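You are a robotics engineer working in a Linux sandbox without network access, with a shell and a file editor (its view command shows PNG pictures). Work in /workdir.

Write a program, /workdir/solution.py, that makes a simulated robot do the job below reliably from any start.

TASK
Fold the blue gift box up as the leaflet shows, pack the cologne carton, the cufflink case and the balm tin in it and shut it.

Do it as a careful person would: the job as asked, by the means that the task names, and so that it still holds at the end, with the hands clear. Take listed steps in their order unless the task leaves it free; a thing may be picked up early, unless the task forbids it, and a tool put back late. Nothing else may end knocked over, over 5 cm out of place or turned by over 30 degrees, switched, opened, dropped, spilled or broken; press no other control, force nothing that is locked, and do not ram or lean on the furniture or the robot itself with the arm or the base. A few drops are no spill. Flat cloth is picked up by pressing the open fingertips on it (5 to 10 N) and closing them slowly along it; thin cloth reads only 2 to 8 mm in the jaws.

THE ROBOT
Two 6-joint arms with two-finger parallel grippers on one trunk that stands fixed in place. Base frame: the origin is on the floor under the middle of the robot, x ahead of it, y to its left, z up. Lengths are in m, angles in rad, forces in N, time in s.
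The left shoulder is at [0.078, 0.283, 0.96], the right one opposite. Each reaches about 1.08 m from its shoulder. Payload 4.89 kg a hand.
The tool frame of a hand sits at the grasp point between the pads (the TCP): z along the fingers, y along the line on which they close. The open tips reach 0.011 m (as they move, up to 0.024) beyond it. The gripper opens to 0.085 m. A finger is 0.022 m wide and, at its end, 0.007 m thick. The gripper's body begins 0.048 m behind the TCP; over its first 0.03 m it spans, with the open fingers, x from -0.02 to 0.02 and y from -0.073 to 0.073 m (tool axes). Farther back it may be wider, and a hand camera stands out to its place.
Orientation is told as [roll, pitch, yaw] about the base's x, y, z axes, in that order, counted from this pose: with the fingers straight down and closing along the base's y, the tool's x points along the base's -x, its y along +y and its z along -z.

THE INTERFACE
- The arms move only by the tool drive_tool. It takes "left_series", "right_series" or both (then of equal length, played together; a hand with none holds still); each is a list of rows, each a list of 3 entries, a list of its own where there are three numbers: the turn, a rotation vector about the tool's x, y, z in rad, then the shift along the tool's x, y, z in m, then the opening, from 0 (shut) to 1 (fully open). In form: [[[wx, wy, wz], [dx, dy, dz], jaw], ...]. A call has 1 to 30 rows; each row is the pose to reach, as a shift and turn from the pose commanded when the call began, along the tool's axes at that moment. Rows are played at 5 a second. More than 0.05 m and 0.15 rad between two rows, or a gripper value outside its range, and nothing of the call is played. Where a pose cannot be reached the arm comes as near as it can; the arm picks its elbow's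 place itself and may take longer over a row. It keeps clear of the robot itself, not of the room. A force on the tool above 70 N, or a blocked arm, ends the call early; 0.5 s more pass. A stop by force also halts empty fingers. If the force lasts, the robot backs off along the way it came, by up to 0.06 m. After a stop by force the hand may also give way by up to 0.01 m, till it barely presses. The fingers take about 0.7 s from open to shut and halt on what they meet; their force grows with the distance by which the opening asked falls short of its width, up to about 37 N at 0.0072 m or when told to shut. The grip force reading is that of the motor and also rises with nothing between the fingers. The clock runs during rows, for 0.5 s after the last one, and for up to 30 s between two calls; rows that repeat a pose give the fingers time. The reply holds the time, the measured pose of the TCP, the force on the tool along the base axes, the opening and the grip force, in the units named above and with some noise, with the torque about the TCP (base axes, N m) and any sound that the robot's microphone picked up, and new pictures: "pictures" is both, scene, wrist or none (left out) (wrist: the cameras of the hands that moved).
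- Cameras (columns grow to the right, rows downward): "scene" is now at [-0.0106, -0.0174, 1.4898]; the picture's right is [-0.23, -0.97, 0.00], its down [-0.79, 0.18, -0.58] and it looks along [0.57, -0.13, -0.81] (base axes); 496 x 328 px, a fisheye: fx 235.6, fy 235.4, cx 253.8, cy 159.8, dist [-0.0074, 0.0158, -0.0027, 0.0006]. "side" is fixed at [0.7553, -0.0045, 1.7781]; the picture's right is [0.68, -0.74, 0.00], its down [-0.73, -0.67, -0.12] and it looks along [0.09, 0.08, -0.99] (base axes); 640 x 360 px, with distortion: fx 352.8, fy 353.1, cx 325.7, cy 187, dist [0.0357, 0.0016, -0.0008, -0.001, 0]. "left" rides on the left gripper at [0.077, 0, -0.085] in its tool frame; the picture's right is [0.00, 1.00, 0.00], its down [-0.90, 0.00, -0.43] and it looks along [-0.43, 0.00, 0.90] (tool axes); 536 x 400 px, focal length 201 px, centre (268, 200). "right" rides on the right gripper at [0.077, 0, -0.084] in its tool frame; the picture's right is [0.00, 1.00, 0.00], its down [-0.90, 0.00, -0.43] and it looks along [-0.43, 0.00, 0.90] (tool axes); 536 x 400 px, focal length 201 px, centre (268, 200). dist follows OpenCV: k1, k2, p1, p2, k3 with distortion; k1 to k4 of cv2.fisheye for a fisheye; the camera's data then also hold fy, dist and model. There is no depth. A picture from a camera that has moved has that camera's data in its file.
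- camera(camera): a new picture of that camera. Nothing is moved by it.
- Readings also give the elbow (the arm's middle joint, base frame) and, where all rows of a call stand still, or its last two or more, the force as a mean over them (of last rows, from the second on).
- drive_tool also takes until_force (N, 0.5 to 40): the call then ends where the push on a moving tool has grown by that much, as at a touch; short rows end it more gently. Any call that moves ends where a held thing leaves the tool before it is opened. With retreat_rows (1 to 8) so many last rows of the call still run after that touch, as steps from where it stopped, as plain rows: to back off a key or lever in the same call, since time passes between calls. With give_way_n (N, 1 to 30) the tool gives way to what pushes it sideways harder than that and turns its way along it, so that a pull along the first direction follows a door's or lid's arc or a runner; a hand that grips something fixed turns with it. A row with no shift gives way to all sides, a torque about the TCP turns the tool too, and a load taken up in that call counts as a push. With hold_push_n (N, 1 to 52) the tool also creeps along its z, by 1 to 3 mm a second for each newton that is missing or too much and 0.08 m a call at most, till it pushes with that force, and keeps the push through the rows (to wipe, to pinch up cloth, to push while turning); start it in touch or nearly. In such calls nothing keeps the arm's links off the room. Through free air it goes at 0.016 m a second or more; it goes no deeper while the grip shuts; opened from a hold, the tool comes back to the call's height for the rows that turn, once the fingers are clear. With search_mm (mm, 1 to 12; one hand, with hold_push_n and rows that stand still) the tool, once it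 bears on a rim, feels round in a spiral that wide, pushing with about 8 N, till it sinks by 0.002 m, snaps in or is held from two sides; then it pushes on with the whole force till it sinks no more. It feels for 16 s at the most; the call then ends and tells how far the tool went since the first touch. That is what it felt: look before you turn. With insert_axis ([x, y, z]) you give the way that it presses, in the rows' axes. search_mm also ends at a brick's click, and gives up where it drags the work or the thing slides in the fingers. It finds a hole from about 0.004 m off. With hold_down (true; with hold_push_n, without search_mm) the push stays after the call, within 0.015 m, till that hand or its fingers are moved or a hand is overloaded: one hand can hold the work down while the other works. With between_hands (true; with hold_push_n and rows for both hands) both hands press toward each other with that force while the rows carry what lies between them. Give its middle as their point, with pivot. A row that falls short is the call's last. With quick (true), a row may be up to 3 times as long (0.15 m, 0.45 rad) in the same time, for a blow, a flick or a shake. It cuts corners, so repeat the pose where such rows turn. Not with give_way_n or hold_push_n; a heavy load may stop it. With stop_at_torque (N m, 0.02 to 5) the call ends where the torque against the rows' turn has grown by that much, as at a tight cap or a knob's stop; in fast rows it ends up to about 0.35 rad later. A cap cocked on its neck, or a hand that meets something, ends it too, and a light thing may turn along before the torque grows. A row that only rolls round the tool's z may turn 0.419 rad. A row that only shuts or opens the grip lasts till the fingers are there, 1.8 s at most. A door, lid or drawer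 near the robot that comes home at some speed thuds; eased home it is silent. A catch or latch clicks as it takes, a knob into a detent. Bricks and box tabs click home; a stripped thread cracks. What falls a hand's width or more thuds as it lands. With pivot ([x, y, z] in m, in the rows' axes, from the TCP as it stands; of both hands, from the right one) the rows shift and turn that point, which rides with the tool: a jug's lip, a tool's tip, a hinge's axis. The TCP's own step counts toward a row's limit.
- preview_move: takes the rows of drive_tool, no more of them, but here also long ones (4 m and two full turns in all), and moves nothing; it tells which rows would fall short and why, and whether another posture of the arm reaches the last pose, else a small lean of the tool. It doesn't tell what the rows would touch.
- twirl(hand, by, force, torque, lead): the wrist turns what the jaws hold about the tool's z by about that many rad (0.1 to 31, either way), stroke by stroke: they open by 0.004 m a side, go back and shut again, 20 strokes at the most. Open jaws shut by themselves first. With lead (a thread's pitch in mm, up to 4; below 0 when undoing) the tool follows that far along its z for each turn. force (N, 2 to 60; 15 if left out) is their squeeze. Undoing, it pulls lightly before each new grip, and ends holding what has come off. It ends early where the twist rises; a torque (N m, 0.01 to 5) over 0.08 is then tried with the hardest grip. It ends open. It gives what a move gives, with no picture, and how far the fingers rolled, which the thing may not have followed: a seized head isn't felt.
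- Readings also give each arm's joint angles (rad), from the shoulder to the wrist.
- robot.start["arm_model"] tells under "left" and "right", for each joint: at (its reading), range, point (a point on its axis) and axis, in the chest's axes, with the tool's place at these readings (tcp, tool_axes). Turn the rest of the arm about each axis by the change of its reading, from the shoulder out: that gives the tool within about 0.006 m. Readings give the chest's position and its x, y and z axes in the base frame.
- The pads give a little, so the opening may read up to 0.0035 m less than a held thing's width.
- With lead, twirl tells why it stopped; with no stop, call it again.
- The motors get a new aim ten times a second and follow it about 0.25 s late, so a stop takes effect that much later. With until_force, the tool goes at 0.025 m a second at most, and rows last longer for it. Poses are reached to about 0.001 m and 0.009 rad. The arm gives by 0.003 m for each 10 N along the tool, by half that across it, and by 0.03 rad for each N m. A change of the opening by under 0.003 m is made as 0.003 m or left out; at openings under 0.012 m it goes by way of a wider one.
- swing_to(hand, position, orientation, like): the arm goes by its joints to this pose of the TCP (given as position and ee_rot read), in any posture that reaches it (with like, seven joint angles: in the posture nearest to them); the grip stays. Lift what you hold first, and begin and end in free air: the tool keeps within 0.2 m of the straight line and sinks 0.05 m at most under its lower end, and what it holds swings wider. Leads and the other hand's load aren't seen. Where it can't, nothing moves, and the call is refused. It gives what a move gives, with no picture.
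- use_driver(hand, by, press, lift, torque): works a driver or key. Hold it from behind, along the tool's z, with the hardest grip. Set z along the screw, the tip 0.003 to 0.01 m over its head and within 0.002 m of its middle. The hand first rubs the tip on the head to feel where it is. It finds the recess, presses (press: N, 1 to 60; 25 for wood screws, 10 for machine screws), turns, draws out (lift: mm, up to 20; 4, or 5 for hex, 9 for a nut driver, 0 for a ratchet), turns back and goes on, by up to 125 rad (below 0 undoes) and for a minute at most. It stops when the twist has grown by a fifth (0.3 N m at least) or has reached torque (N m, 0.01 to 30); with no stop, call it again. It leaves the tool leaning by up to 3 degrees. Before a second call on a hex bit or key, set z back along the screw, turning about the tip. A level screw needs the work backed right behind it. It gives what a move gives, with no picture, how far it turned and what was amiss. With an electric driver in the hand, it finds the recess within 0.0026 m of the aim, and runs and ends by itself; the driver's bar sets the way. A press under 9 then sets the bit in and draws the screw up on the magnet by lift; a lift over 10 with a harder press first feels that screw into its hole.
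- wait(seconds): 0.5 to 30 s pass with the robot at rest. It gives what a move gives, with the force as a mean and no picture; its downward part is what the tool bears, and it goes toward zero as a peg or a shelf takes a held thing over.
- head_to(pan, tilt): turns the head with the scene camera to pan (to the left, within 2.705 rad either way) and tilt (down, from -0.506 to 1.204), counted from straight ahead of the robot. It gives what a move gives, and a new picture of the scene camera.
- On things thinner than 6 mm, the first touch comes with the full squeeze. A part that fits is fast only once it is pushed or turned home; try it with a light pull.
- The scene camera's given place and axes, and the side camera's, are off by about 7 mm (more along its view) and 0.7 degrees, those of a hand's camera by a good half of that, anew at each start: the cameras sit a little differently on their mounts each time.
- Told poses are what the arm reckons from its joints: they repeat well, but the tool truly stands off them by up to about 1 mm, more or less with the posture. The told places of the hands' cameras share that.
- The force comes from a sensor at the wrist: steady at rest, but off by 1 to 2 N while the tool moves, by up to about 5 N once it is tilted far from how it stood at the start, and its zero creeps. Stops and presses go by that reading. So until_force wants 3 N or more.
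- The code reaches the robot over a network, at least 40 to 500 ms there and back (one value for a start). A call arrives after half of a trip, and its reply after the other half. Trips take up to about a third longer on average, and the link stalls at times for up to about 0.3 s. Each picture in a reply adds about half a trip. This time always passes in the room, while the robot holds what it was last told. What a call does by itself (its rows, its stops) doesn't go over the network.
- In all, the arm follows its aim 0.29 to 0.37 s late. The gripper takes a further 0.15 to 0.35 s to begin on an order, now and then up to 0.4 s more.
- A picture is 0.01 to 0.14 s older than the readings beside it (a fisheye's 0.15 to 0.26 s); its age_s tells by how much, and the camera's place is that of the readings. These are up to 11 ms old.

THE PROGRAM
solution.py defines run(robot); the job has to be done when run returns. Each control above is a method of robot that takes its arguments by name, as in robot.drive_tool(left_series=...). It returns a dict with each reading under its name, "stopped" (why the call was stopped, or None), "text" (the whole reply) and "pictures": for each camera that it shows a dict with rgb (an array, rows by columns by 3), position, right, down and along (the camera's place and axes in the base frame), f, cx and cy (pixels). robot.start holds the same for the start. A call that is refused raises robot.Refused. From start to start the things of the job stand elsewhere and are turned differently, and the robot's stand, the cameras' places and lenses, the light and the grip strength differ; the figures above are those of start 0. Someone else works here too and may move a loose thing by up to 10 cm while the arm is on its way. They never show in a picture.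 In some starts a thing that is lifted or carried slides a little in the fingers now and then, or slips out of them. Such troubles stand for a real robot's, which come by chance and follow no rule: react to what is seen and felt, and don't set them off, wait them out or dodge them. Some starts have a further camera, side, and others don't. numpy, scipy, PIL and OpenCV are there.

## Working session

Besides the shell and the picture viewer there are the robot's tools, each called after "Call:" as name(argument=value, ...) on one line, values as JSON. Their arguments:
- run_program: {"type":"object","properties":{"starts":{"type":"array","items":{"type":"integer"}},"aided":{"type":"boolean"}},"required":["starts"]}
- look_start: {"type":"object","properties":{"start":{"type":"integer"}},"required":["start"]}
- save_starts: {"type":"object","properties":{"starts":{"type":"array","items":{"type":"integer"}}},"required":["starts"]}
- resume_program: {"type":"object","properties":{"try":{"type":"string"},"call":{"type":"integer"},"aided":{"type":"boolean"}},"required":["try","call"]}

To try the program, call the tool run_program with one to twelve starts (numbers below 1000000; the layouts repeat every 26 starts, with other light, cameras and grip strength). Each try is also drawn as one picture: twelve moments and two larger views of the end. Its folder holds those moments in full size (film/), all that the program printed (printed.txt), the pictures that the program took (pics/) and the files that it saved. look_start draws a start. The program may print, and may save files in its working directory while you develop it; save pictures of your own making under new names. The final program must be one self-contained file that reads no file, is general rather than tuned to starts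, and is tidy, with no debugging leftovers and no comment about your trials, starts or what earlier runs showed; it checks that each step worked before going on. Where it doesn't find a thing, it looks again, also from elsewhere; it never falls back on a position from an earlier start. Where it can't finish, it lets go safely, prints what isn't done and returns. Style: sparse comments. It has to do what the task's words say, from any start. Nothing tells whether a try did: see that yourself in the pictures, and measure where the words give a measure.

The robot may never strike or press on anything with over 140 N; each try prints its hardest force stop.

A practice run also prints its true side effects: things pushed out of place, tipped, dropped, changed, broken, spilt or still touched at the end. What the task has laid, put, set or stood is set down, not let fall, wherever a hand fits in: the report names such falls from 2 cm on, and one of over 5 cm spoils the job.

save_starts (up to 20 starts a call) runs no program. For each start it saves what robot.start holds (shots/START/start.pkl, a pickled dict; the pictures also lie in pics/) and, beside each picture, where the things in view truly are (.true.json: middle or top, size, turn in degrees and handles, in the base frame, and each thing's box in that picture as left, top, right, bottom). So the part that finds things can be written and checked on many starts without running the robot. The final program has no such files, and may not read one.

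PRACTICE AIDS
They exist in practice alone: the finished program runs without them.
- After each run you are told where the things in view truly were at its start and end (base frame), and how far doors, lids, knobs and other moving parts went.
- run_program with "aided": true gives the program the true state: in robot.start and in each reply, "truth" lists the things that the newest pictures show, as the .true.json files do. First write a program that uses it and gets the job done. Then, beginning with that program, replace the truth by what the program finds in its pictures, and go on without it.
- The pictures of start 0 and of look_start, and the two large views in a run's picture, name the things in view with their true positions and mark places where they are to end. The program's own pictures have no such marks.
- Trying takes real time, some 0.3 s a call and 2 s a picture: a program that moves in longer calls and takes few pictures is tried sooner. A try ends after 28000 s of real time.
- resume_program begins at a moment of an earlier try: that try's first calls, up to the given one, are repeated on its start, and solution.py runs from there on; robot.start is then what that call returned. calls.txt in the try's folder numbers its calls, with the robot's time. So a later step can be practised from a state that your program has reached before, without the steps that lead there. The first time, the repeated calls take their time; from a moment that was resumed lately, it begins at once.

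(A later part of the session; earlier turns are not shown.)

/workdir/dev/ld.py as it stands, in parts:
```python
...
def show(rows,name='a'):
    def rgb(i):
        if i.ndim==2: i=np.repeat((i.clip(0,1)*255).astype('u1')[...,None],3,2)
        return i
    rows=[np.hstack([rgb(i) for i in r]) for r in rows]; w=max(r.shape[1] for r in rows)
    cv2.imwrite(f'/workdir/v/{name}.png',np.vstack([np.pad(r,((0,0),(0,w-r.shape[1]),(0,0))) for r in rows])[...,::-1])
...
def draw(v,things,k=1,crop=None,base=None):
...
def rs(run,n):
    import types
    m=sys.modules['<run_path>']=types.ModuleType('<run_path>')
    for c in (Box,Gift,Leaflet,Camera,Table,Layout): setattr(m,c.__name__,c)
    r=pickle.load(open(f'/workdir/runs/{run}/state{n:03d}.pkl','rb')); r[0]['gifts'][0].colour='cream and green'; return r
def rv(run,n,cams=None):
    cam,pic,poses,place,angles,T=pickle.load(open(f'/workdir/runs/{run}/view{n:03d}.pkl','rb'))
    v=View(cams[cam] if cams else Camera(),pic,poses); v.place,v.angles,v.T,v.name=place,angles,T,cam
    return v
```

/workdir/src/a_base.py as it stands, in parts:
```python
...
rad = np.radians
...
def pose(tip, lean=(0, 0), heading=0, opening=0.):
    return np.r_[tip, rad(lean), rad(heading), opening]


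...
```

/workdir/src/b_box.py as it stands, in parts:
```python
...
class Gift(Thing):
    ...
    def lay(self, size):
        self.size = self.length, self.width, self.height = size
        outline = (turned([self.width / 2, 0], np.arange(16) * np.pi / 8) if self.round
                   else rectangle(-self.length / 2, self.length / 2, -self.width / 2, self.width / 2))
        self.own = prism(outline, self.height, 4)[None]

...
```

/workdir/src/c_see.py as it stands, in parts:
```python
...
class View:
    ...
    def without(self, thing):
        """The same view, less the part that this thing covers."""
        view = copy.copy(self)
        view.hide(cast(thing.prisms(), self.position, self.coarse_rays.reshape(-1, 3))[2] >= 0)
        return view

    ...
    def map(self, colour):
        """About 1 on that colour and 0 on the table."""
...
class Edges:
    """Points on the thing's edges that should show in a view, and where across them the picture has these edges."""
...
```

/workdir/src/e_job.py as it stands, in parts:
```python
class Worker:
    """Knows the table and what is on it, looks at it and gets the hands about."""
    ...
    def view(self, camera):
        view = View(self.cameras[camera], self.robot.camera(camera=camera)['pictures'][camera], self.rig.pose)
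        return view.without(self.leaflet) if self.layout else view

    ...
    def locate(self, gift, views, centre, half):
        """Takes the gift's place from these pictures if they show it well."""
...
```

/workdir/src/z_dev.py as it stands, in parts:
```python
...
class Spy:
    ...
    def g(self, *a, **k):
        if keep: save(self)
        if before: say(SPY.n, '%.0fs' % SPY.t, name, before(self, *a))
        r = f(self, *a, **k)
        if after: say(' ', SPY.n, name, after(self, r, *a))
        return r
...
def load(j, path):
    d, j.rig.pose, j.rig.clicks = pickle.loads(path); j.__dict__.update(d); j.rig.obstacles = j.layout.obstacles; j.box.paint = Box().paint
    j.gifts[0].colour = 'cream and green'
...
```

Call:
run_program(starts=[2,4,16,19,22,7], aided=true)

```text
start 2: the program ran to its end; ended at 1260 s after 508 calls; force stops 0; side effects: none; picture: runs/058_start2/film.png
truly, at the start (base frame, m): blue gift box middle [0.792, -0.008, 0.741], turned -4.0 degrees; cologne carton middle [1.035, -0.075, 0.751], turned 159.0 degrees; blue gift box inside top [0.792, -0.007, 0.743], turned -4.0 degrees; cufflink case middle [0.601, 0.131, 0.751], turned 122.0 degrees; balm tin middle [1.078, 0.152, 0.75], turned 167.0 degrees; blue gift box left lid wing middle [0.7, 0.179, 0.741], turned to 0.0 degrees (shut 90.0, open 0.0); blue gift box left back ear middle [0.682, 0.091, 0.741], turned to 0.0 degrees (shut 90.0, open 0.0); blue gift box lid flap middle [0.812, 0.248, 0.741], turned to -0.0 degrees (shut 90.0, open 0.0); gift box leaflet middle [0.766, 0.524, 0.873], turned 8.0 degrees; blue gift box lid middle [0.806, 0.167, 0.741], turned to -0.0 degrees (shut 90.0, open 0.0); blue gift box left front ear middle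 [0.668, -0.089, 0.741], turned to -0.0 degrees (shut 90.0, open 0.0); blue gift box back wall middle [0.799, 0.082, 0.741], turned to -0.0 degrees (shut 90.0, open 0.0); blue gift box left side middle [0.674, 0.001, 0.741], turned to -0.0 degrees (shut 90.0, open 0.0); blue gift box inner wall middle [0.781, -0.158, 0.741], turned to -0.0 degrees (shut 90.0, open 0.0); blue gift box wall top middle [0.783, -0.129, 0.741], turned to -0.0 degrees (shut 90.0, open 0.0); blue gift box front wall middle [0.785, -0.099, 0.741], turned to -0.0 degrees (shut 90.0, open 0.0)
truly, at the end (base frame, m): blue gift box middle [0.704, -0.026, 0.741], turned -3.0 degrees; cologne carton middle [0.705, -0.023, 0.754], turned 87.0 degrees; blue gift box inside top [0.704, -0.025, 0.743], turned -3.0 degrees; cufflink case middle [0.754, -0.024, 0.754], turned 87.0 degrees; balm tin middle [0.656, -0.02, 0.753], turned 123.0 degrees; blue gift box wall top middle [0.7, -0.087, 0.794], turned to 90.5 degrees (shut 90.0, open 0.0); blue gift box right front ear middle [0.762, -0.091, 0.767], turned to 89.6 degrees (shut 90.0, open 0.0); blue gift box front wall middle [0.7, -0.091, 0.768], turned to 89.5 degrees (shut 90.0, open 0.0); blue gift box inner wall middle [0.701, -0.083, 0.768], turned to 88.7 degrees (shut 90.0, open 0.0); blue gift box lid flap middle [0.701, -0.079, 0.766], turned to 84.6 degrees (shut 90.0, open 0.0); blue gift box lid middle [0.704, -0.019, 0.791], turned to 95.1 degrees (shut 90.0, open 0.0); blue gift box back wall middle [0.708, 0.039, 0.768], turned to 87.8 degrees (shut 90.0, open 0.0); blue gift box right back ear middle [0.769, 0.03, 0.767], turned to 90.5 degrees (shut 90.0, open 0.0); blue gift box left front ear middle [0.639, -0.083, 0.767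], turned to 89.6 degrees (shut 90.0, open 0.0); blue gift box right lid wing middle [0.789, -0.026, 0.772], turned to 96.8 degrees (shut 90.0, open 0.0); blue gift box right side middle [0.795, -0.032, 0.768], turned to 91.4 degrees (shut 90.0, open 0.0)
truly, parts that move: blue gift box left lid wing turns from 90 (shut) to 0 (open) degrees: 0 at the start, 0 to 154.2 on the way, 92.3 at the end; blue gift box left back ear turns from 90 (shut) to 0 (open) degrees: 0 at the start, -54.5 to 164.6 on the way, 90.8 at the end; blue gift box lid flap turns from 90 (shut) to 0 (open) degrees: -0 at the start, -0 to 109 on the way, 84.6 at the end; blue gift box lid turns from 90 (shut) to 0 (open) degrees: -0 at the start, -0 to 95.1 on the way, 95.1 at the end; blue gift box left front ear turns from 90 (shut) to 0 (open) degrees: -0 at the start, -54.6 to 161.2 on the way, 89.6 at the end; blue gift box back wall turns from 90 (shut) to 0 (open) degrees: -0 at the start, -0.6 to 90.6 on the way, 87.8 at the end; blue gift box left side turns from 90 (shut) to 0 (open) degrees: -0 at the start, -0 to 153.5 on the way, 91.4 at the end; blue gift box inner wall turns from 90 (shut) to 0 (open) degrees: -0 at the start, -0.5 to 109.5 on the way, 88.7 at the end

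start 4: the program ran to its end; ended at 1302 s after 536 calls; force stops 0; side effects: none; picture: runs/058_start4/film.png
truly, at the start (base frame, m): blue gift box middle [0.765, 0.006, 0.741], turned -149.0 degrees; cologne carton middle [1.005, 0.074, 0.751], turned -26.0 degrees; blue gift box inside top [0.766, 0.004, 0.743], turned -149.0 degrees; cufflink case middle [0.59, -0.146, 0.751], turned 113.0 degrees; balm tin middle [1.042, -0.036, 0.75], turned 156.0 degrees; blue gift box inner wall middle [0.689, 0.135, 0.741], turned to -0.0 degrees (shut 90.0, open 0.0); blue gift box right front ear middle [0.617, 0.023, 0.741], turned to -0.0 degrees (shut 90.0, open 0.0); blue gift box right lid wing middle [0.764, -0.203, 0.741], turned to 0.0 degrees (shut 90.0, open 0.0); blue gift box wall top middle [0.703, 0.11, 0.741], turned to -0.0 degrees (shut 90.0, open 0.0); blue gift box right back ear middle [0.709, -0.132, 0.741], turned to 0.0 degrees (shut 90.0, open 0.0); blue gift box front wall middle [0.719, 0.084, 0.741], turned to -0.0 degrees (shut 90.0, open 0.0); blue gift box right side middle [0.663, -0.054, 0.741], turned to -0.0 degrees (shut 90.0, open 0.0); blue gift box lid middle [0.854, -0.146, 0.741], turned to 0.0 degrees (shut 90.0, open 0.0); blue gift box lid flap middle [0.895, -0.216, 0.741], turned to -0.0 degrees (shut 90.0, open 0.0); blue gift box back wall middle [0.811, -0.072, 0.741], turned to -0.0 degrees (shut 90.0, open 0.0); blue gift box left front ear middle [0.821, 0.143, 0.741], turned to -0.0 degrees (shut 90.0, open 0.0)
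truly, at the end (base frame, m): blue gift box middle [0.687, -0.005, 0.741], turned -157.0 degrees; cologne carton middle [0.689, -0.006, 0.754], turned -67.0 degrees; blue gift box inside top [0.687, -0.007, 0.743], turned -157.0 degrees; cufflink case middle [0.643, -0.028, 0.754], turned 112.0 degrees; balm tin middle [0.735, 0.009, 0.753], turned 143.0 degrees; blue gift box wall top middle [0.663, 0.051, 0.795], turned to 89.7 degrees (shut 90.0, open 0.0); blue gift box right front ear middle [0.606, 0.027, 0.768], turned to 89.6 degrees (shut 90.0, open 0.0); blue gift box front wall middle [0.662, 0.054, 0.768], turned to 89.5 degrees (shut 90.0, open 0.0); blue gift box inner wall middle [0.665, 0.048, 0.768], turned to 89.6 degrees (shut 90.0, open 0.0); blue gift box lid flap middle [0.666, 0.044, 0.767], turned to 85.0 degrees (shut 90.0, open 0.0); blue gift box lid middle [0.689, -0.011, 0.792], turned to 94.7 degrees (shut 90.0, open 0.0); blue gift box right back ear middle [0.653, -0.085, 0.768], turned to 90.1 degrees (shut 90.0, open 0.0); blue gift box back wall middle [0.712, -0.065, 0.768], turned to 87.8 degrees (shut 90.0, open 0.0); blue gift box left front ear middle [0.72, 0.075, 0.768], turned to 89.6 degrees (shut 90.0, open 0.0); blue gift box right lid wing middle [0.61, -0.042, 0.772], turned to 94.6 degrees (shut 90.0, open 0.0); blue gift box right side middle [0.602, -0.04, 0.768], turned to 90.5 degrees (shut 90.0, open 0.0)
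truly, parts that move: blue gift box inner wall turns from 90 (shut) to 0 (open) degrees: -0 at the start, -0.7 to 108.6 on the way, 89.6 at the end; blue gift box right front ear turns from 90 (shut) to 0 (open) degrees: -0 at the start, -28.8 to 162 on the way, 89.6 at the end; blue gift box right lid wing turns from 90 (shut) to 0 (open) degrees: 0 at the start, 0 to 157.8 on the way, 94.6 at the end; blue gift box wall top turns from 90 (shut) to 0 (open) degrees: -0 at the start, -1 to 98.1 on the way, 89.7 at the end; blue gift box right back ear turns from 90 (shut) to 0 (open) degrees: 0 at the start, -28.8 to 161.7 on the way, 90.1 at the end; blue gift box front wall turns from 90 (shut) to 0 (open) degrees: -0 at the start, -0 to 90.7 on the way, 89.5 at the end; blue gift box right side turns from 90 (shut) to 0 (open) degrees: -0 at the start, -0 to 147 on the way, 90.5 at the end; blue gift box lid turns from 90 (shut) to 0 (open) degrees: 0 at the start, 0 to 94.7 on the way, 94.7 at the end

start 16: the program ran to its end; ended at 1530 s after 642 calls; force stops 0; side effects: none; picture: runs/058_start16/film.png
truly, at the start (base frame, m): blue gift box middle [0.747, 0.166, 0.741], turned 175.0 degrees; cologne carton middle [0.937, 0.05, 0.751], turned -121.0 degrees; blue gift box inside top [0.747, 0.164, 0.743], turned 175.0 degrees; cufflink case middle [0.502, 0.085, 0.751], turned 63.0 degrees; balm tin middle [0.983, -0.044, 0.75], turned 106.0 degrees; blue gift box right lid wing middle [0.626, -0.004, 0.741], turned to 0.0 degrees (shut 90.0, open 0.0); blue gift box lid flap middle [0.726, -0.09, 0.741], turned to -0.0 degrees (shut 90.0, open 0.0); blue gift box lid middle [0.732, -0.01, 0.741], turned to -0.0 degrees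 (shut 90.0, open 0.0); blue gift box right back ear middle [0.622, 0.086, 0.741], turned to 0.0 degrees (shut 90.0, open 0.0); blue gift box back wall middle [0.739, 0.076, 0.741], turned to -0.0 degrees (shut 90.0, open 0.0); blue gift box left lid wing middle [0.838, -0.021, 0.741], turned to 0.0 degrees (shut 90.0, open 0.0); blue gift box right front ear middle [0.637, 0.265, 0.741], turned to -0.0 degrees (shut 90.0, open 0.0); gift box leaflet middle [0.718, 0.527, 0.873], turned -19.0 degrees; blue gift box right side middle [0.629, 0.176, 0.741], turned to -0.0 degrees (shut 90.0, open 0.0); blue gift box left back ear middle [0.857, 0.067, 0.741], turned to 0.0 degrees (shut 90.0, open 0.0); blue gift box inner wall middle [0.759, 0.316, 0.741], turned to -0.0 degrees (shut 90.0, open 0.0)
truly, at the end (base frame, m): blue gift box middle [0.644, 0.167, 0.741], turned -172.0 degrees; cologne carton middle [0.644, 0.166, 0.754], turned -81.0 degrees; blue gift box inside top [0.644, 0.166, 0.743], turned -172.0 degrees; cufflink case middle [0.595, 0.158, 0.754], turned 98.0 degrees; balm tin middle [0.692, 0.171, 0.753], turned 114.0 degrees; blue gift box wall top middle [0.635, 0.228, 0.795], turned to 88.4 degrees (shut 90.0, open 0.0); blue gift box right front ear middle [0.574, 0.219, 0.768], turned to 89.6 degrees (shut 90.0, open 0.0); blue gift box front wall middle [0.634, 0.231, 0.768], turned to 89.5 degrees (shut 90.0, open 0.0); blue gift box inner wall middle [0.635, 0.224, 0.769], turned to 90.8 degrees (shut 90.0, open 0.0); blue gift box lid flap middle [0.636, 0.22, 0.767], turned to 84.7 degrees (shut 90.0, open 0.0); blue gift box lid middle [0.645, 0.16, 0.792], turned to 95.0 degrees (shut 90.0, open 0.0); blue gift box right back ear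 middle [0.591, 0.099, 0.768], turned to 90.4 degrees (shut 90.0, open 0.0); blue gift box back wall middle [0.653, 0.103, 0.768], turned to 87.9 degrees (shut 90.0, open 0.0); blue gift box left front ear middle [0.696, 0.236, 0.768], turned to 89.6 degrees (shut 90.0, open 0.0); blue gift box right lid wing middle [0.56, 0.15, 0.772], turned to 93.6 degrees (shut 90.0, open 0.0); blue gift box right side middle [0.553, 0.154, 0.768], turned to 90.2 degrees (shut 90.0, open 0.0)
truly, parts that move: blue gift box right lid wing turns from 90 (shut) to 0 (open) degrees: 0 at the start, 0 to 156.3 on the way, 93.6 at the end; blue gift box lid flap turns from 90 (shut) to 0 (open) degrees: -0 at the start, -0 to 110.2 on the way, 84.7 at the end; blue gift box lid turns from 90 (shut) to 0 (open) degrees: -0 at the start, -0 to 95 on the way, 95 at the end; blue gift box right back ear turns from 90 (shut) to 0 (open) degrees: 0 at the start, -35.6 to 161.3 on the way, 90.4 at the end; blue gift box back wall turns from 90 (shut) to 0 (open) degrees: -0 at the start, -0.6 to 90.6 on the way, 87.9 at the end; blue gift box left lid wing turns from 90 (shut) to 0 (open) degrees: 0 at the start, 0 to 162.4 on the way, 97.4 at the end; blue gift box right front ear turns from 90 (shut) to 0 (open) degrees: -0 at the start, -35.7 to 160.4 on the way, 89.6 at the end; blue gift box right side turns from 90 (shut) to 0 (open) degrees: -0 at the start, -0 to 148.5 on the way, 90.2 at the end

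start 19: the program ran to its end; ended at 1508 s after 594 calls; force stops 0; side effects: none; picture: runs/058_start19/film.png
truly, at the start (base frame, m): blue gift box middle [0.717, 0.14, 0.741], turned -116.0 degrees; cologne carton middle [1.039, 0.084, 0.751], turned 91.0 degrees; blue gift box inside top [0.718, 0.14, 0.743], turned -116.0 degrees; cufflink case middle [0.72, -0.087, 0.751], turned 136.0 degrees; balm tin middle [1.019, -0.076, 0.75], turned -180.0 degrees; gift box leaflet middle [0.794, 0.439, 0.873], turned -15.0 degrees; blue gift box left front ear middle [0.687, 0.286, 0.741], turned to -0.0 degrees (shut 90.0, open 0.0); blue gift box wall top middle [0.608, 0.193, 0.741], turned to -0.0 degrees (shut 90.0, open 0.0); blue gift box left side middle [0.768, 0.247, 0.741], turned to -0.0 degrees (shut 90.0, open 0.0); blue gift box front wall middle [0.635, 0.18, 0.741], turned to -0.0 degrees (shut 90.0, open 0.0); blue gift box inner wall middle [0.581, 0.205, 0.741], turned to -0.0 degrees (shut 90.0, open 0.0); blue gift box right back ear middle [0.747, -0.005, 0.741], turned to 0.0 degrees (shut 90.0, open 0.0); blue gift box right side middle [0.666, 0.034, 0.741], turned to -0.0 degrees (shut 90.0, open 0.0); blue gift box left back ear middle [0.849, 0.208, 0.741], turned to 0.0 degrees (shut 90.0, open 0.0); blue gift box right lid wing middle [0.832, -0.033, 0.741], turned to 0.0 degrees (shut 90.0, open 0.0); blue gift box right front ear middle [0.584, 0.073, 0.741], turned to -0.0 degrees (shut 90.0, open 0.0)
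truly, at the end (base frame, m): blue gift box middle [0.665, 0.09, 0.741], turned -165.0 degrees; cologne carton middle [0.665, 0.09, 0.754], turned 105.0 degrees; blue gift box inside top [0.666, 0.088, 0.743], turned -165.0 degrees; cufflink case middle [0.618, 0.074, 0.754], turned 105.0 degrees; balm tin middle [0.714, 0.099, 0.753], turned -173.0 degrees; blue gift box wall top middle [0.65, 0.149, 0.795], turned to 88.9 degrees (shut 90.0, open 0.0); blue gift box right front ear middle [0.59, 0.133, 0.768], turned to 89.6 degrees (shut 90.0, open 0.0); blue gift box front wall middle [0.649, 0.152, 0.768], turned to 89.5 degrees (shut 90.0, open 0.0); blue gift box inner wall middle [0.651, 0.145, 0.769], turned to 90.3 degrees (shut 90.0, open 0.0); blue gift box lid flap middle [0.652, 0.141, 0.767], turned to 85.0 degrees (shut 90.0, open 0.0); blue gift box lid middle [0.667, 0.083, 0.792], turned to 94.7 degrees (shut 90.0, open 0.0); blue gift box right back ear middle [0.621, 0.016, 0.768], turned to 91.4 degrees (shut 90.0, open 0.0); blue gift box back wall middle [0.682, 0.027, 0.768], turned to 87.9 degrees (shut 90.0, open 0.0); blue gift box left front ear middle [0.709, 0.165, 0.767], turned to 89.6 degrees (shut 90.0, open 0.0); blue gift box right lid wing middle [0.585, 0.063, 0.772], turned to 95.9 degrees (shut 90.0, open 0.0); blue gift box right side middle [0.577, 0.067, 0.768], turned to 90.6 degrees (shut 90.0, open 0.0)
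truly, parts that move: blue gift box left front ear turns from 90 (shut) to 0 (open) degrees: -0 at the start, -54.6 to 157.4 on the way, 89.6 at the end; blue gift box wall top turns from 90 (shut) to 0 (open) degrees: -0 at the start, -0.4 to 98.3 on the way, 88.9 at the end; blue gift box left side turns from 90 (shut) to 0 (open) degrees: -0 at the start, -0 to 153.5 on the way, 91.3 at the end; blue gift box front wall turns from 90 (shut) to 0 (open) degrees: -0 at the start, -0 to 90.6 on the way, 89.5 at the end; blue gift box inner wall turns from 90 (shut) to 0 (open) degrees: -0 at the start, -0.1 to 108.9 on the way, 90.3 at the end; blue gift box right back ear turns from 90 (shut) to 0 (open) degrees: 0 at the start, -41.4 to 163.2 on the way, 91.4 at the end; blue gift box right side turns from 90 (shut) to 0 (open) degrees: -0 at the start, -0 to 149.9 on the way, 90.6 at the end; blue gift box left back ear turns from 90 (shut) to 0 (open) degrees: 0 at the start, -54.6 to 162.4 on the way, 91.7 at the end

start 22: the program ran to its end; ended at 1367 s after 573 calls; force stops 0; side effects: none; picture: runs/058_start22/film.png
truly, at the start (base frame, m): blue gift box middle [0.661, -0.351, 0.741], turned -26.0 degrees; cologne carton middle [0.718, -0.58, 0.751], turned -5.0 degrees; blue gift box inside top [0.662, -0.35, 0.743], turned -26.0 degrees; cufflink case middle [0.428, -0.293, 0.751], turned 171.0 degrees; balm tin middle [0.734, -0.739, 0.75], turned -144.0 degrees; blue gift box left lid wing middle [0.642, -0.144, 0.741], turned to 0.0 degrees (shut 90.0, open 0.0); blue gift box left front ear middle [0.516, -0.382, 0.741], turned to -0.0 degrees (shut 90.0, open 0.0); blue gift box left back ear middle [0.593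, -0.219, 0.741], turned to 0.0 degrees (shut 90.0, open 0.0); blue gift box inner wall middle [0.596, -0.487, 0.741], turned to -0.0 degrees (shut 90.0, open 0.0); blue gift box wall top middle [0.609, -0.46, 0.741], turned to -0.0 degrees (shut 90.0, open 0.0); blue gift box left side middle [0.554, -0.3, 0.741], turned to -0.0 degrees (shut 90.0, open 0.0); blue gift box front wall middle [0.622, -0.433, 0.741], turned to -0.0 degrees (shut 90.0, open 0.0); blue gift box lid flap middle [0.772, -0.119, 0.741], turned to -0.0 degrees (shut 90.0, open 0.0); blue gift box lid middle [0.737, -0.192, 0.741], turned to -0.0 degrees (shut 90.0, open 0.0); blue gift box back wall middle [0.7, -0.269, 0.741], turned to -0.0 degrees (shut 90.0, open 0.0); blue gift box right front ear middle [0.729, -0.483, 0.741], turned to -0.0 degrees (shut 90.0, open 0.0)
truly, at the end (base frame, m): blue gift box middle [0.65, -0.267, 0.741], turned 22.0 degrees; cologne carton middle [0.648, -0.264, 0.754], turned -68.0 degrees; blue gift box inside top [0.649, -0.265, 0.743], turned 22.0 degrees; cufflink case middle [0.693, -0.245, 0.754], turned -157.0 degrees; balm tin middle [0.602, -0.282, 0.753], turned -151.0 degrees; blue gift box wall top middle [0.673, -0.324, 0.795], turned to 88.3 degrees (shut 90.0, open 0.0); blue gift box right front ear middle [0.73, -0.3, 0.768], turned to 89.6 degrees (shut 90.0, open 0.0); blue gift box front wall middle [0.674, -0.327, 0.768], turned to 89.5 degrees (shut 90.0, open 0.0); blue gift box inner wall middle [0.671, -0.32, 0.769], turned to 90.9 degrees (shut 90.0, open 0.0); blue gift box lid flap middle [0.67, -0.316, 0.766], turned to 84.6 degrees (shut 90.0, open 0.0); blue gift box lid middle [0.647, -0.261, 0.791], turned to 95.1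 degrees (shut 90.0, open 0.0); blue gift box right back ear middle [0.685, -0.188, 0.768], turned to 91.1 degrees (shut 90.0, open 0.0); blue gift box back wall middle [0.625, -0.207, 0.768], turned to 87.9 degrees (shut 90.0, open 0.0); blue gift box left front ear middle [0.616, -0.347, 0.767], turned to 89.6 degrees (shut 90.0, open 0.0); blue gift box right lid wing middle [0.726, -0.231, 0.772], turned to 96.6 degrees (shut 90.0, open 0.0); blue gift box right side middle [0.734, -0.233, 0.768], turned to 90.5 degrees (shut 90.0, open 0.0)
truly, parts that move: blue gift box left lid wing turns from 90 (shut) to 0 (open) degrees: 0 at the start, 0 to 157.5 on the way, 94.4 at the end; blue gift box left front ear turns from 90 (shut) to 0 (open) degrees: -0 at the start, -51.9 to 160.2 on the way, 89.6 at the end; blue gift box left back ear turns from 90 (shut) to 0 (open) degrees: 0 at the start, -51.8 to 164.5 on the way, 91.5 at the end; blue gift box inner wall turns from 90 (shut) to 0 (open) degrees: -0 at the start, -0.1 to 109.2 on the way, 90.9 at the end; blue gift box wall top turns from 90 (shut) to 0 (open) degrees: -0 at the start, -0.4 to 98.3 on the way, 88.3 at the end; blue gift box left side turns from 90 (shut) to 0 (open) degrees: -0 at the start, -0 to 152.7 on the way, 91.4 at the end; blue gift box front wall turns from 90 (shut) to 0 (open) degrees: -0 at the start, -0 to 90.7 on the way, 89.5 at the end; blue gift box lid flap turns from 90 (shut) to 0 (open) degrees: -0 at the start, -0 to 112 on the way, 84.6 at the end

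start 7: the program ran to its end; ended at 1230 s after 482 calls; force stops 0; side effects: none; picture: runs/058_start7/film.png
truly, at the start (base frame, m): blue gift box middle [0.59, 0.036, 0.741], turned -38.0 degrees; cologne carton middle [0.806, -0.108, 0.751], turned 142.0 degrees; blue gift box inside top [0.591, 0.037, 0.743], turned -38.0 degrees; cufflink case middle [0.373, 0.124, 0.751], turned 40.0 degrees; balm tin middle [0.669, -0.184, 0.75], turned 22.0 degrees; blue gift box left back ear middle [0.552, 0.18, 0.741], turned to 0.0 degrees (shut 90.0, open 0.0); blue gift box left side middle [0.497, 0.109, 0.741], turned to -0.0 degrees (shut 90.0, open 0.0); blue gift box left lid wing middle [0.617, 0.243, 0.741], turned to 0.0 degrees (shut 90.0, open 0.0); blue gift box back wall middle [0.646, 0.107, 0.741], turned to -0.0 degrees (shut 90.0, open 0.0); blue gift box right front ear middle [0.627, -0.108, 0.741], turned to -0.0 degrees (shut 90.0, open 0.0); blue gift box left front ear middle [0.441, 0.038, 0.741], turned to -0.0 degrees (shut 90.0, open 0.0); blue gift box lid middle [0.699, 0.175, 0.741], turned to -0.0 degrees (shut 90.0, open 0.0); blue gift box inner wall middle [0.497, -0.082, 0.741], turned to -0.0 degrees (shut 90.0, open 0.0); blue gift box wall top middle [0.515, -0.059, 0.741], turned to -0.0 degrees (shut 90.0, open 0.0); blue gift box front wall middle [0.534, -0.035, 0.741], turned to -0.0 degrees (shut 90.0, open 0.0); blue gift box lid flap middle [0.749, 0.238, 0.741], turned to -0.0 degrees (shut 90.0, open 0.0)
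truly, at the end (base frame, m): blue gift box middle [0.601, 0.035, 0.741], turned -36.0 degrees; cologne carton middle [0.602, 0.038, 0.754], turned 54.0 degrees; blue gift box inside top [0.602, 0.036, 0.743], turned -36.0 degrees; cufflink case middle [0.644, 0.011, 0.754], turned 54.0 degrees; balm tin middle [0.563, 0.069, 0.753], turned -18.0 degrees; blue gift box wall top middle [0.565, -0.015, 0.795], turned to 90.0 degrees (shut 90.0, open 0.0); blue gift box right front ear middle [0.615, -0.05, 0.767], turned to 89.6 degrees (shut 90.0, open 0.0); blue gift box front wall middle [0.563, -0.017, 0.768], turned to 89.5 degrees (shut 90.0, open 0.0); blue gift box inner wall middle [0.567, -0.012, 0.768], turned to 89.2 degrees (shut 90.0, open 0.0); blue gift box lid flap middle [0.57, -0.008, 0.767], turned to 85.0 degrees (shut 90.0, open 0.0); blue gift box lid middle [0.605, 0.041, 0.792], turned to 94.8 degrees (shut 90.0, open 0.0); blue gift box back wall middle [0.639, 0.088, 0.768], turned to 87.8 degrees (shut 90.0, open 0.0); blue gift box right back ear middle [0.686, 0.048, 0.767], turned to 90.1 degrees (shut 90.0, open 0.0); blue gift box left front ear middle [0.515, 0.021, 0.767], turned to 89.6 degrees (shut 90.0, open 0.0); blue gift box right lid wing middle [0.673, -0.011, 0.772], turned to 95.2 degrees (shut 90.0, open 0.0); blue gift box right side middle [0.675, -0.018, 0.768], turned to 91.4 degrees (shut 90.0, open 0.0)
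truly, parts that move: blue gift box left back ear turns from 90 (shut) to 0 (open) degrees: 0 at the start, -44.9 to 160.5 on the way, 90.1 at the end; blue gift box left side turns from 90 (shut) to 0 (open) degrees: -0 at the start, -0 to 150.8 on the way, 91.4 at the end; blue gift box left lid wing turns from 90 (shut) to 0 (open) degrees: 0 at the start, 0 to 159 on the way, 95.3 at the end; blue gift box back wall turns from 90 (shut) to 0 (open) degrees: -0 at the start, -0.4 to 90.6 on the way, 87.8 at the end; blue gift box right front ear turns from 90 (shut) to 0 (open) degrees: -0 at the start, -54.1 to 158.4 on the way, 89.6 at the end; blue gift box left front ear turns from 90 (shut) to 0 (open) degrees: -0 at the start, -45 to 159.9 on the way, 89.6 at the end; blue gift box lid turns from 90 (shut) to 0 (open) degrees: -0 at the start, -0 to 94.8 on the way, 94.8 at the end; blue gift box inner wall turns from 90 (shut) to 0 (open) degrees: -0 at the start, -0 to 108.7 on the way, 89.2 at the end
```

```bash
cd /workdir
cp -r src /workdir/dev/src_058; cat > dev/odd <<'EOF'
#!/bin/sh
# odd RUN : unusual lines and repeats
for d in /workdir/runs/$(printf %03d $1)_*; do echo "== ${d##*/} $(tail -1 $d/log.txt)"; grep -E "TROUBLE|FORCE|FAILED|!!" $d/log.txt | grep -v "left the tool" | sed "s/\[('.*//; s/the commanded pose.*//" | cut -c1-150; grep -E "^[0-9]+ [0-9]+s (fold|sweep|lock_front|lower_tray|shut|slide_box|park|drag_gift|carry) " $d/log.txt | awk '{k=$3; if(k=="fold"||k=="sweep") {k=$4 $5; if($3=="sweep") k=k $6; gsub(/[^a-z1-]/,"",k); sub(/157|160|92|90|100/,"",k)} if(k=="carry"||k=="drag_gift") k=substr(k,1,2) "-" substr($4,1,3); if(k!="park") printf "%s ", k} END{print ""}'; grep -o " q0\.[0-7][0-9]" $d/log.txt | tr '\n' ' '; done
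EOF
chmod +x dev/odd; dev/odd 58
```

```text
== 058_start16 end 642 1530s real 1896 cpu 58
   !! 266 ['heard: click, click']
ca-cuf slide_box ca-col ca-bal side-1 ca-col side1 ear-1-1 ear1-1 front lock_front ear-11 ear11 base wing-1 wing-1 wing-1 ca-col wing-1 wing1 flap1 lower_tray ca-col ca-bal ca-cuf shut 
 q0.79 == 058_start19 end 594 1508s real 1887 cpu 66
  TROUBLE 37 ('the cufflink case cannot be moved',) 
  TROUBLE 59 ('the cufflink case cannot be moved',) 
  TROUBLE 154 ('the cologne carton cannot be moved',) 
   !! 302 ['heard: click, click']
dr-cuf ca-cuf dr-cuf slide_box ca-cuf slide_box slide_box ca-bal dr-col dr-col side-1 side1 ear-1-1 ear1-1 front lock_front ear-11 ear11 base wing-1 wing1 flap1 lower_tray ca-col ca-col ca-col ca-col ca-bal ca-cuf shut 
== 058_start2 end 508 1260s real 1523 cpu 49
   !! 246 ['heard: click, click']
ca-cuf slide_box dr-col ca-bal side-1 side1 ear-1-1 ear1-1 front lock_front ear-11 ear11 base wing-1 wing1 flap1 lower_tray ca-col ca-bal ca-cuf shut 
== 058_start22 end 573 1366s real 1707 cpu 72
   !! 313 ['heard: click, click']
slide_box slide_box slide_box slide_box slide_box slide_box slide_box slide_box slide_box slide_box side-1 side1 ear-1-1 ear1-1 front lock_front ear-11 ear11 base wing-1 wing1 flap1 lower_tray ca-col ca-bal ca-cuf shut 
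== 058_start4 end 536 1301s real 1662 cpu 49
  TROUBLE 84 ('the cologne carton cannot be moved',) 
   !! 254 ['heard: click, click']
ca-cuf slide_box ca-col dr-col ca-bal side-1 side1 ear-1-1 ear1-1 front lock_front ear-11 ear11 base wing-1 wing1 flap1 lower_tray ca-col ca-col ca-bal ca-cuf shut 
== 058_start7 end 482 1229s real 1541 cpu 44
   !! 184 ['heard: click, click']
slide_box side-1 side1 ear-1-1 ear1-1 front lock_front ear-11 ear11 base wing-1 wing1 wing1 flap1 lower_tray ca-col ca-bal ca-cuf shut 
```

View /workdir/runs/058_start19/film.png

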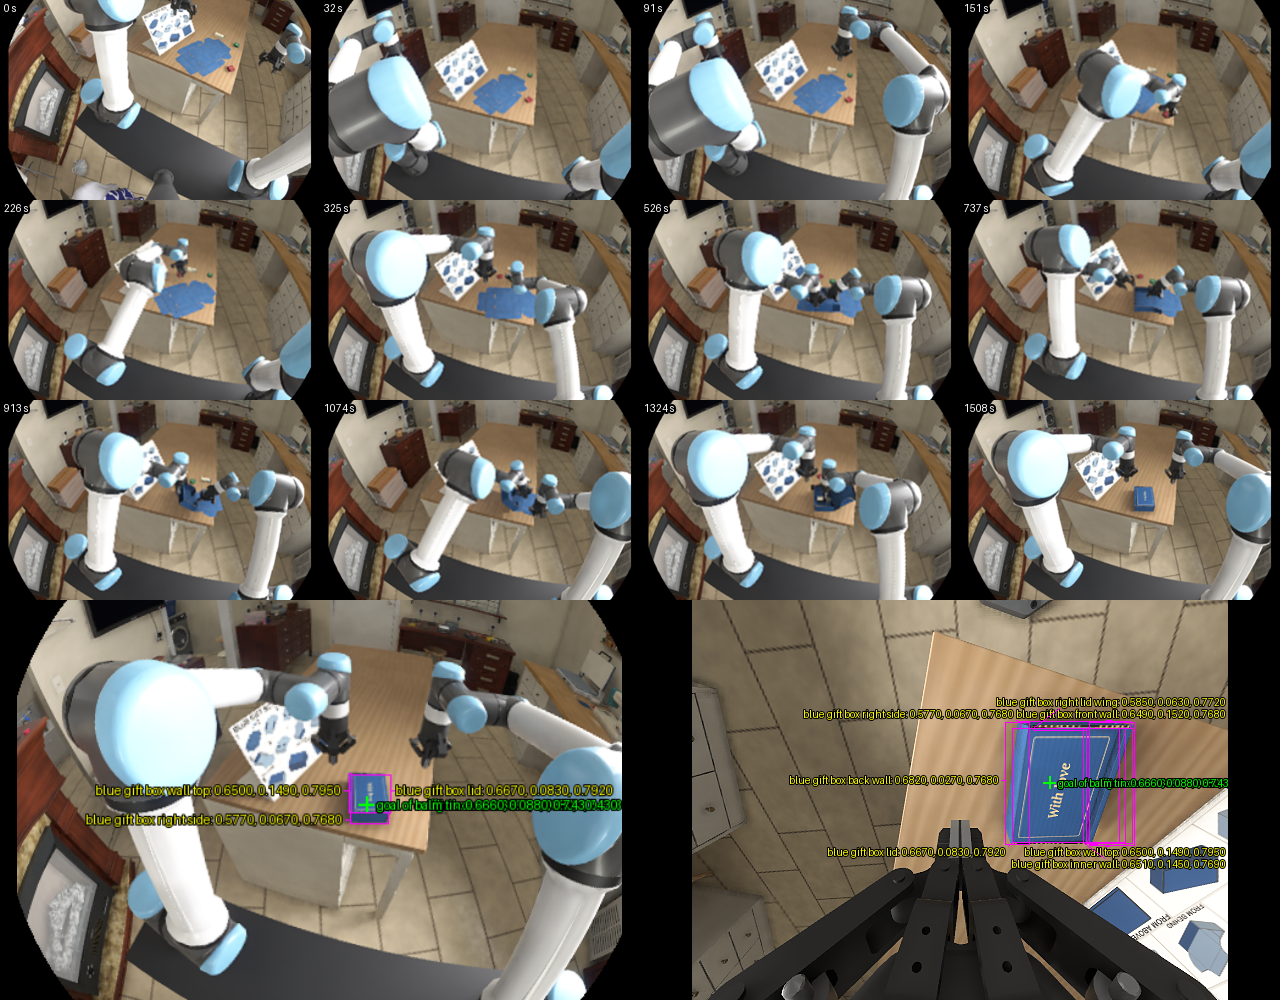

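```bash
cd /workdir; dev/lg 58_start22 110 | sed -n '3,60p' | grep -v "left the tool" | head -24; dev/lg 58_start16 250 | sed -n '/fold ((.wing., -1/,/wing., 1/p' | sed 's/ba=.*s-=[0-9/]* //; s/e--=.*q/q/' | cut -c1-150;  dev/lg 58_start19 130 | sed -n '/pack cologne/,/pack balm/p' | sed 's/ ba=.*//; s/ fr=.*//' | head -26
```

```text
  35 survey z0.7394 0.661 -0.351 335 err(-0.2 0.3 -0.8) | leaflet [ 86.6 -13.8   0.  308.1] | col [ 721 -581  
35 95s prepare 
35 95s slide_box [ 641.1 -261.4    0.   382.8]
  50 look_at_box 0.659 -0.297 367 err(0.1 -0.8 -0.6) q0.94
50 136s slide_box [ 641.1 -261.4    0.   382.8]
  62 look_at_box 0.650 -0.276 377 err(0.0 -0.7 -0.2) q0.94
62 162s slide_box [ 641.1 -261.4    0.   382.8]
  75 look_at_box 0.644 -0.267 381 err(0.6 -0.3 -0.9) q0.95
75 189s slide_box [ 641.1 -261.4    0.   382.8]
  87 look_at_box 0.644 -0.267 381 err(-0.1 -0.2 -0.3) q0.95
87 215s slide_box [ 641.1 -261.4    0.   382.8]
  99 look_at_box 0.645 -0.267 382 err(0.4 -0.4 -0.7) q0.95
99 241s slide_box [ 641.1 -261.4    0.   382.8]
  111 look_at_box 0.645 -0.268 382 err(0.5 -0.6 -0.7) q0.94
111 267s slide_box [ 641.1 -261.4    0.   382.8]
  123 look_at_box 0.645 -0.267 382 err(0.4 -0.3 -0.6) q0.94
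123 292s slide_box [ 641.1 -261.4    0.   382.8]
  135 look_at_box 0.645 -0.266 382 err(-0.1 -0.9 -0.8) q0.95
135 318s slide_box [ 641.1 -261.4    0.   382.8]
  147 look_at_box 0.645 -0.266 382 err(0.1 -0.8 -0.1) q0.95
147 343s slide_box [ 641.1 -261.4    0.   382.8]
  159 look_at_box 0.643 -0.265 382 err(0.5 -0.3 -0.1) q0.95
159 369s fold (('side', -1), 157, 'right')
  190 look_at_box 0.644 -0.265 382 err(0.5 -0.5 0.1) s-=91 e--=-28/-28 e-+=-28/-28 q0.95
335 833s fold (('wing', -1), 160, 'right')
  364 look_at_box 0.640 0.162 188 err(-0.1 0.8 -1.0) q0.95
364 890s fold (('wing', -1), 160, 'right')
  393 look_at_box 0.640 0.162 188 err(-0.1 1.0 -1.0) q0.94
393 945s fold (('wing', -1), 160, 'right')
  421 look_at_box 0.640 0.162 188 err(0.1 1.8 -1.1) q0.93
  427 look_at col [977  38 740  58] err(-0.6 0.6 -1 t0)
427 1011s park cologne carton
427 1011s carry cologne carton right -122>-122
  443 carry None
  447 look_at col [903  96 740  58] err(-0.1 1.5 -0 t0)
447 1062s fold (('wing', -1), 160, 'right')
  475 look_at_box 0.640 0.162 188 err(-0.8 1.9 -1.0) w-=97 q0.94
475 1136s fold (('wing', 1), 160, 'right')
472 1221s pack cologne carton
  474 look_at col [936 -49 739  91] err(-1.0 -0.4 0 t0)
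474 1227s park cologne carton
474 1227s carry cologne carton right -89>-89
  489 carry None
  491 look_at col [878 -63 739  91] err(-0.5 -0.2 1 t0)
491 1263s carry cologne carton right -90>-75
  493 carry None
  497 look_at_box 0.666 0.088 195 err(0.8 0.1 0.1)
  499 look_at col [877 -63 739  91] err(-0.3 -0.4 0 t0)
499 1281s carry cologne carton right -89>-75
  501 carry None
  504 look_at_box 0.666 0.088 195 err(0.7 0.1 -0.0)
  506 look_at col [877 -63 739  91] err(-0.1 -0.3 0 t0)
506 1297s carry cologne carton right -89>-75
  522 carry None
  525 look_at_box 0.666 0.088 195 err(0.6 0.2 0.0)
  527 look_at col [665  88 742 105] err(0.2 0.0 -0 t0)
527 1341s pack balm tin
572 1437s pack cologne carton
  574 look_at col [666  89 742 105] err(-0.8 -0.5 -0 t0)
574 1440s pack balm tin
```

```bash
cd /workdir; r() { dev/raw $1 $2 $3 | grep " d $4 " | sed 's/^\([0-9]*\) d r .*w[0-9.]*\/[0-9]* \(\[.*\)$/\1 \2/; s/^\([0-9]*\) d l \(.*w[0-9.]*\/[0-9]*\) \[.*$/\1 \2/' | tr '\n' ';'; echo; echo; }; r 58_start16 338 358 r; r 58_start16 396 415 r;  r 58_start16 450 468 r; dev/lg 58_start16 130 | grep "look_at col" | head -5; cat > /tmp/d6.py <<'EOF'
exec(open('/workdir/dev/ld.py').read())
print([l for l in open('/workdir/dev/ld.py') if l.startswith('def rv(')])
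d,poses,_=rs('058_start19',472)
w=Worker.__new__(Worker); w.__dict__.update(d); g=w.gifts[0]; ims=[]
for n in (493,501,508):
    v=rv('058_start19',n,d['cameras']).without(w.leaflet); g.place=np.array([.878,-.063,w.level,rad(91)]); g.lay((.088,.032,.023))
    ok=w.locate(g,[v],g.place,.12); print(n,ok,g.place*[1e3,1e3,1e3,57.3],g.size); ims.append(draw(v,[g])[50:350,100:440]); ims.append(v.map(g.colour)[50:350,100:440])
show([ims[:4]])
EOF
python3 /tmp/d6.py
```

```text
340 [-152.4 193. 5.4] [-0.2 -1.1 -0.7] w15.8/0;341 [-152.5 193.2 1.5] [-0.4 -0.8 0.] w15.8/0;342 [-152.5 193.1 1.5] [-0.1 -0.5 2.4] w15.8/0;343 [-152.6 193. 2.1] [-0.2 -0.6 0.] w15.8/0;347 [-147.6 193.5 2.8] [0. -0.7 -0.4] w15.8/0;348 [-143.9 192.6 2.] [-0.4 -0.8 -0.6] w15.8/0;349 [-141.9 192.9 3.2] [-4.8 -1.6 -0.4] w15.8/0;350 [-137.9 193.6 4.2] [-2.4 -0.8 2.3] w15.8/0;351 [-135.1 193.1 4.2] [-3.3 -0.7 4.7] w15.8/0;352 [-133.8 193.2 4.1] [-2.7 -1.3 3.6] w15.8/0;353 [-133.8 193.4 6.] [-2.3 -1.2 2.] w15.8/0;354 [-131. 193.3 14.] [-1.2 -0.2 -0.3] w15.8/0;355 [-124.9 193. 22.4] [-0.9 -0.9 -0.6] w15.8/0;356 [-152. 193.4 22.4] [-0.2 -0.6 -0.1] w0.0/36;358 [-152.3 193.3 1.8] [-0.2 -0.9 -0.1] w0.0/35;

398 [-152.3 192.9 4.8] [-1. -0.2 0.1] w15.8/0;399 [-152.1 193. 1.3] [-0.9 -0.2 1.3] w15.8/0;400 [-152.1 193. 1.3] [-1. -0.3 2.8] w15.8/0;401 [-152.2 192.9 2.1] [-0.9 -0.5 0.3] w15.8/0;405 [-147.6 193.2 1.8] [-0.7 -0.5 -0.3] w15.8/0;406 [-142.4 192.8 2.5] [-1.8 -0.1 0.5] w15.8/0;407 [-141.6 193. 3.5] [-13.6 -2.6 -0.6] w15.8/1;408 [-136.6 192.7 4.2] [-2.7 -0.4 3.4] w15.8/0;409 [-133.7 192.9 4.1] [-4.2 -1. 4.8] w15.8/0;410 [-133.4 193.5 5.8] [-3.6 -0.5 3.2] w15.8/0;411 [-131.3 193.4 14.4] [-1.3 -0.4 -0.8] w15.8/0;412 [-125.3 192.7 22.] [-0.9 -0.6 -0.8] w15.8/0;413 [-151.9 192.9 22.5] [-0.8 -0.6 -0.1] w0.0/35;415 [-152.2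 193.4 2.] [-0.8 -0.1 -0.1] w0.0/36;

450 [-151.7 193. 58.1] [-0.7 -0.3 -0.2] w0.0/35;451 [-151.8 193.4 2.7] [-1.2 -0. 0.] w0.0/35;452 [-151.6 193.1 2.2] [-0.7 -0.5 -0.5] w15.8/0;453 [-151.9 193. 1.2] [0.7 -0.1 5.3] w15.8/0;454 [-151.9 192.9 1.2] [0.5 -0.4 3.5] w15.8/0;457 [-146.8 192.9 1.4] [-2.7 -0.1 2.7] w15.8/0;458 [-142.3 193.3 1.1] [-5.4 -0.8 2.6] w15.8/0;459 [-141.8 193.6 1.5] [-17.6 -1.6 0.8] w15.8/0;460 [-141.3 195.2 3.9] [-16.4 2.3 0.1] w15.8/0;461 [-139.5 195. 13.9] [-16.7 0.9 0.1] w15.8/0;462 [-135.1 195. 24.] [-12.1 1.5 2.6] w15.8/0;463 [-127.3 194.3 31.6] [-9.5 2.1 3.5] w15.8/1;464 [-152.1 193.9 28.] [-0.9 -0.2 -1.] w0.0/34;466 [-152. 193.5 0.6] [-0.7 -0.4 0.1] w0.0/34;467 [-68.7 198.3 13.3] [-2.6 -1.2 2.2] w0.0/34;

  64 look_at col [937  49 740  60] err(0.1 1.3 -1 t0)
  82 look_at col [896  83 740  61] err(-0.5 -1.0 -1 t0)
  136 look_at col [896  81 740  61] err(0.1 1.2 -1 t0)
  149 look_at col [977  38 740  58] err(-0.6 0.6 -1 t0)
  427 look_at col [977  38 740  58] err(-0.6 0.6 -1 t0)
['def rv(run,n,cams=None):\n']
493 True [877.1 -65.9 739.4  90.6] (0.088, 0.032, 0.023)
501 True [877.3 -75.9 739.4  90.6] (0.088, 0.032, 0.023)
508 True [877.2 -66.1 739.4  90.7] (0.088, 0.032, 0.023)
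```

View /workdir/v/a.png

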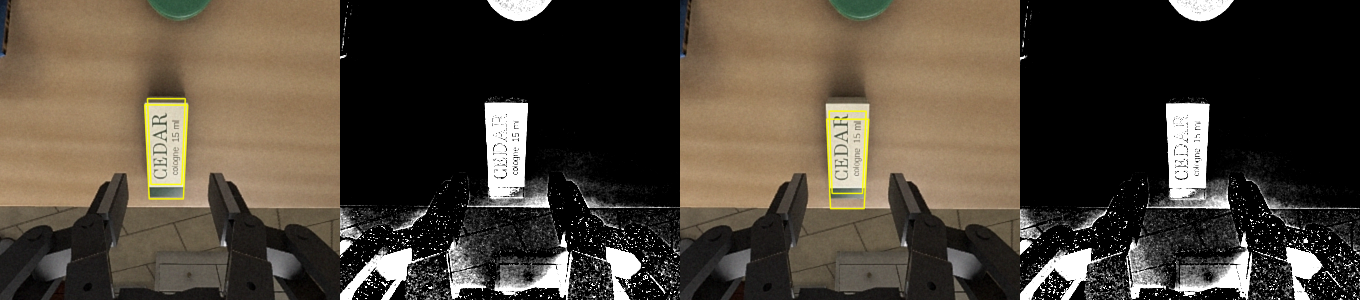

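```bash
cd /workdir; cat > /tmp/d7.py <<'EOF'
exec(open('/workdir/dev/ld.py').read())
import re
for run in sorted(os.listdir('runs')):
    if not run.startswith(('058','054')): continue
    prev=None; o=[]
    for f in sorted(glob.glob(f'runs/{run}/state*.pkl')):
        n=int(re.findall(r'state(\d+)',f)[0]); d=rs(run,n)[0]
        vs=[x for x in sorted(glob.glob(f'runs/{run}/view*.pkl')) if int(re.findall(r'view(\d+)',x)[0])<=n]
        T=pickle.load(open(vs[-1],'rb'))[5]
        for g in d['gifts']:
            if g.name in T:
                e=np.linalg.norm(np.array(T[g.name]['centre'][:2])-g.place[:2])
                if e>.012: o.append('%d:%s%.0f'%(n,g.name[:3],e*1e3))
    print(run,' '.join(o))
EOF
python3 /tmp/d7.py; r() { dev/raw $1 $2 $3 | grep " d $4 " | sed 's/^\([0-9]*\) d r .*w[0-9.]*\/[0-9]* \(\[.*\)$/\1 \2/; s/^\([0-9]*\) d l \(.*w[0-9.]*\/[0-9]*\) \[.*$/\1 \2/; s/ w[0-9./]*$//' | tr '\n' ';'; echo; echo; }; dev/lg 58_start7 60 | grep "wing', 1"; n=$(grep -m1 "wing', 1" runs/058_start7/log.txt | cut -d' ' -f1); r 58_start7 $((n+4)) $((n+20)) l
```

```text
054_start0 
054_start12 
054_start22 
054_start7 
058_start16 305:col145 335:col145 364:col145 393:col145
058_start19 
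058_start2 
058_start22 
058_start4 
058_start7 
281 732s fold (('wing', 1), 160, 'left')
311 798s fold (('wing', 1), 160, 'left')
287 [150.9 192.7 60.3] [-0.5 0.2 0.3];288 [151.1 193. 5.2] [-0.7 -0.4 0.5];289 [151.1 193. 5.4] [-1.2 -0.2 0.5];290 [151.3 193.1 1.] [-0.9 0.1 0.3];291 [151.3 193.2 0.9] [-1. 0.3 2.7];292 [151.4 193.2 0.9] [-2. 0.7 4.7];293 [151.3 192.9 1.6] [-1.5 0.3 0.2];297 [146.3 193. 2.] [0. 0. 0.4];298 [143.6 193.1 2.4] [2.4 0.1 0.5];299 [143.1 192.9 3.3] [10.5 -0.6 0.7];300 [142.8 193.8 5.6] [8.3 0.8 1.];301 [137.5 193.1 13.7] [-1.2 -0.4 -0.1];
```

```bash
cd /workdir; cat > /tmp/d8.py <<'EOF'
exec(open('/workdir/dev/ld.py').read())
import re
run='058_start16'; S=sorted(int(re.findall(r'state(\d+)',f)[0]) for f in glob.glob(f'runs/{run}/state*.pkl')); a=S[S.index(305)-1]
d=rs(run,a)[0]; w=Worker.__new__(Worker); w.__dict__.update(d); g=w.gifts[0]; e=rs(run,305)[0]; print(g.place,e['gifts'][0].place*1e3); w.box=e['box']
V=[rv(run,n,d['cameras']).without(w.leaflet) for n in (304,305)]
_f=fit
def fit(*a,**k):
    q=_f(*a,**k); print('q%.2f'%q,a[0].place*1e3,a[0].size, [Edges(a[0],v,1.5).expected for v in V]); return q
print(w.locate(g,V,g.place,.13))
show([[draw(V[0],[g]),draw(V[1],[g])]])
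EOF
python3 /tmp/d8.py
```

```text
[1.  0.  0.7 1. ] [856.  -43.2 740.   17.4]
q0.70 [856.  -43.2 740.   17.4] (0.088, 0.032, 0.023) [np.int64(14), np.int64(0)]
q0.25 [ 881.9  -41.   740.  1585.5] (0.088, 0.032, 0.023) [np.int64(14), np.int64(0)]
q0.70 [843.1 -37.8 740.   17. ] (0.088, 0.023, 0.032) [np.int64(14), np.int64(0)]
True
```

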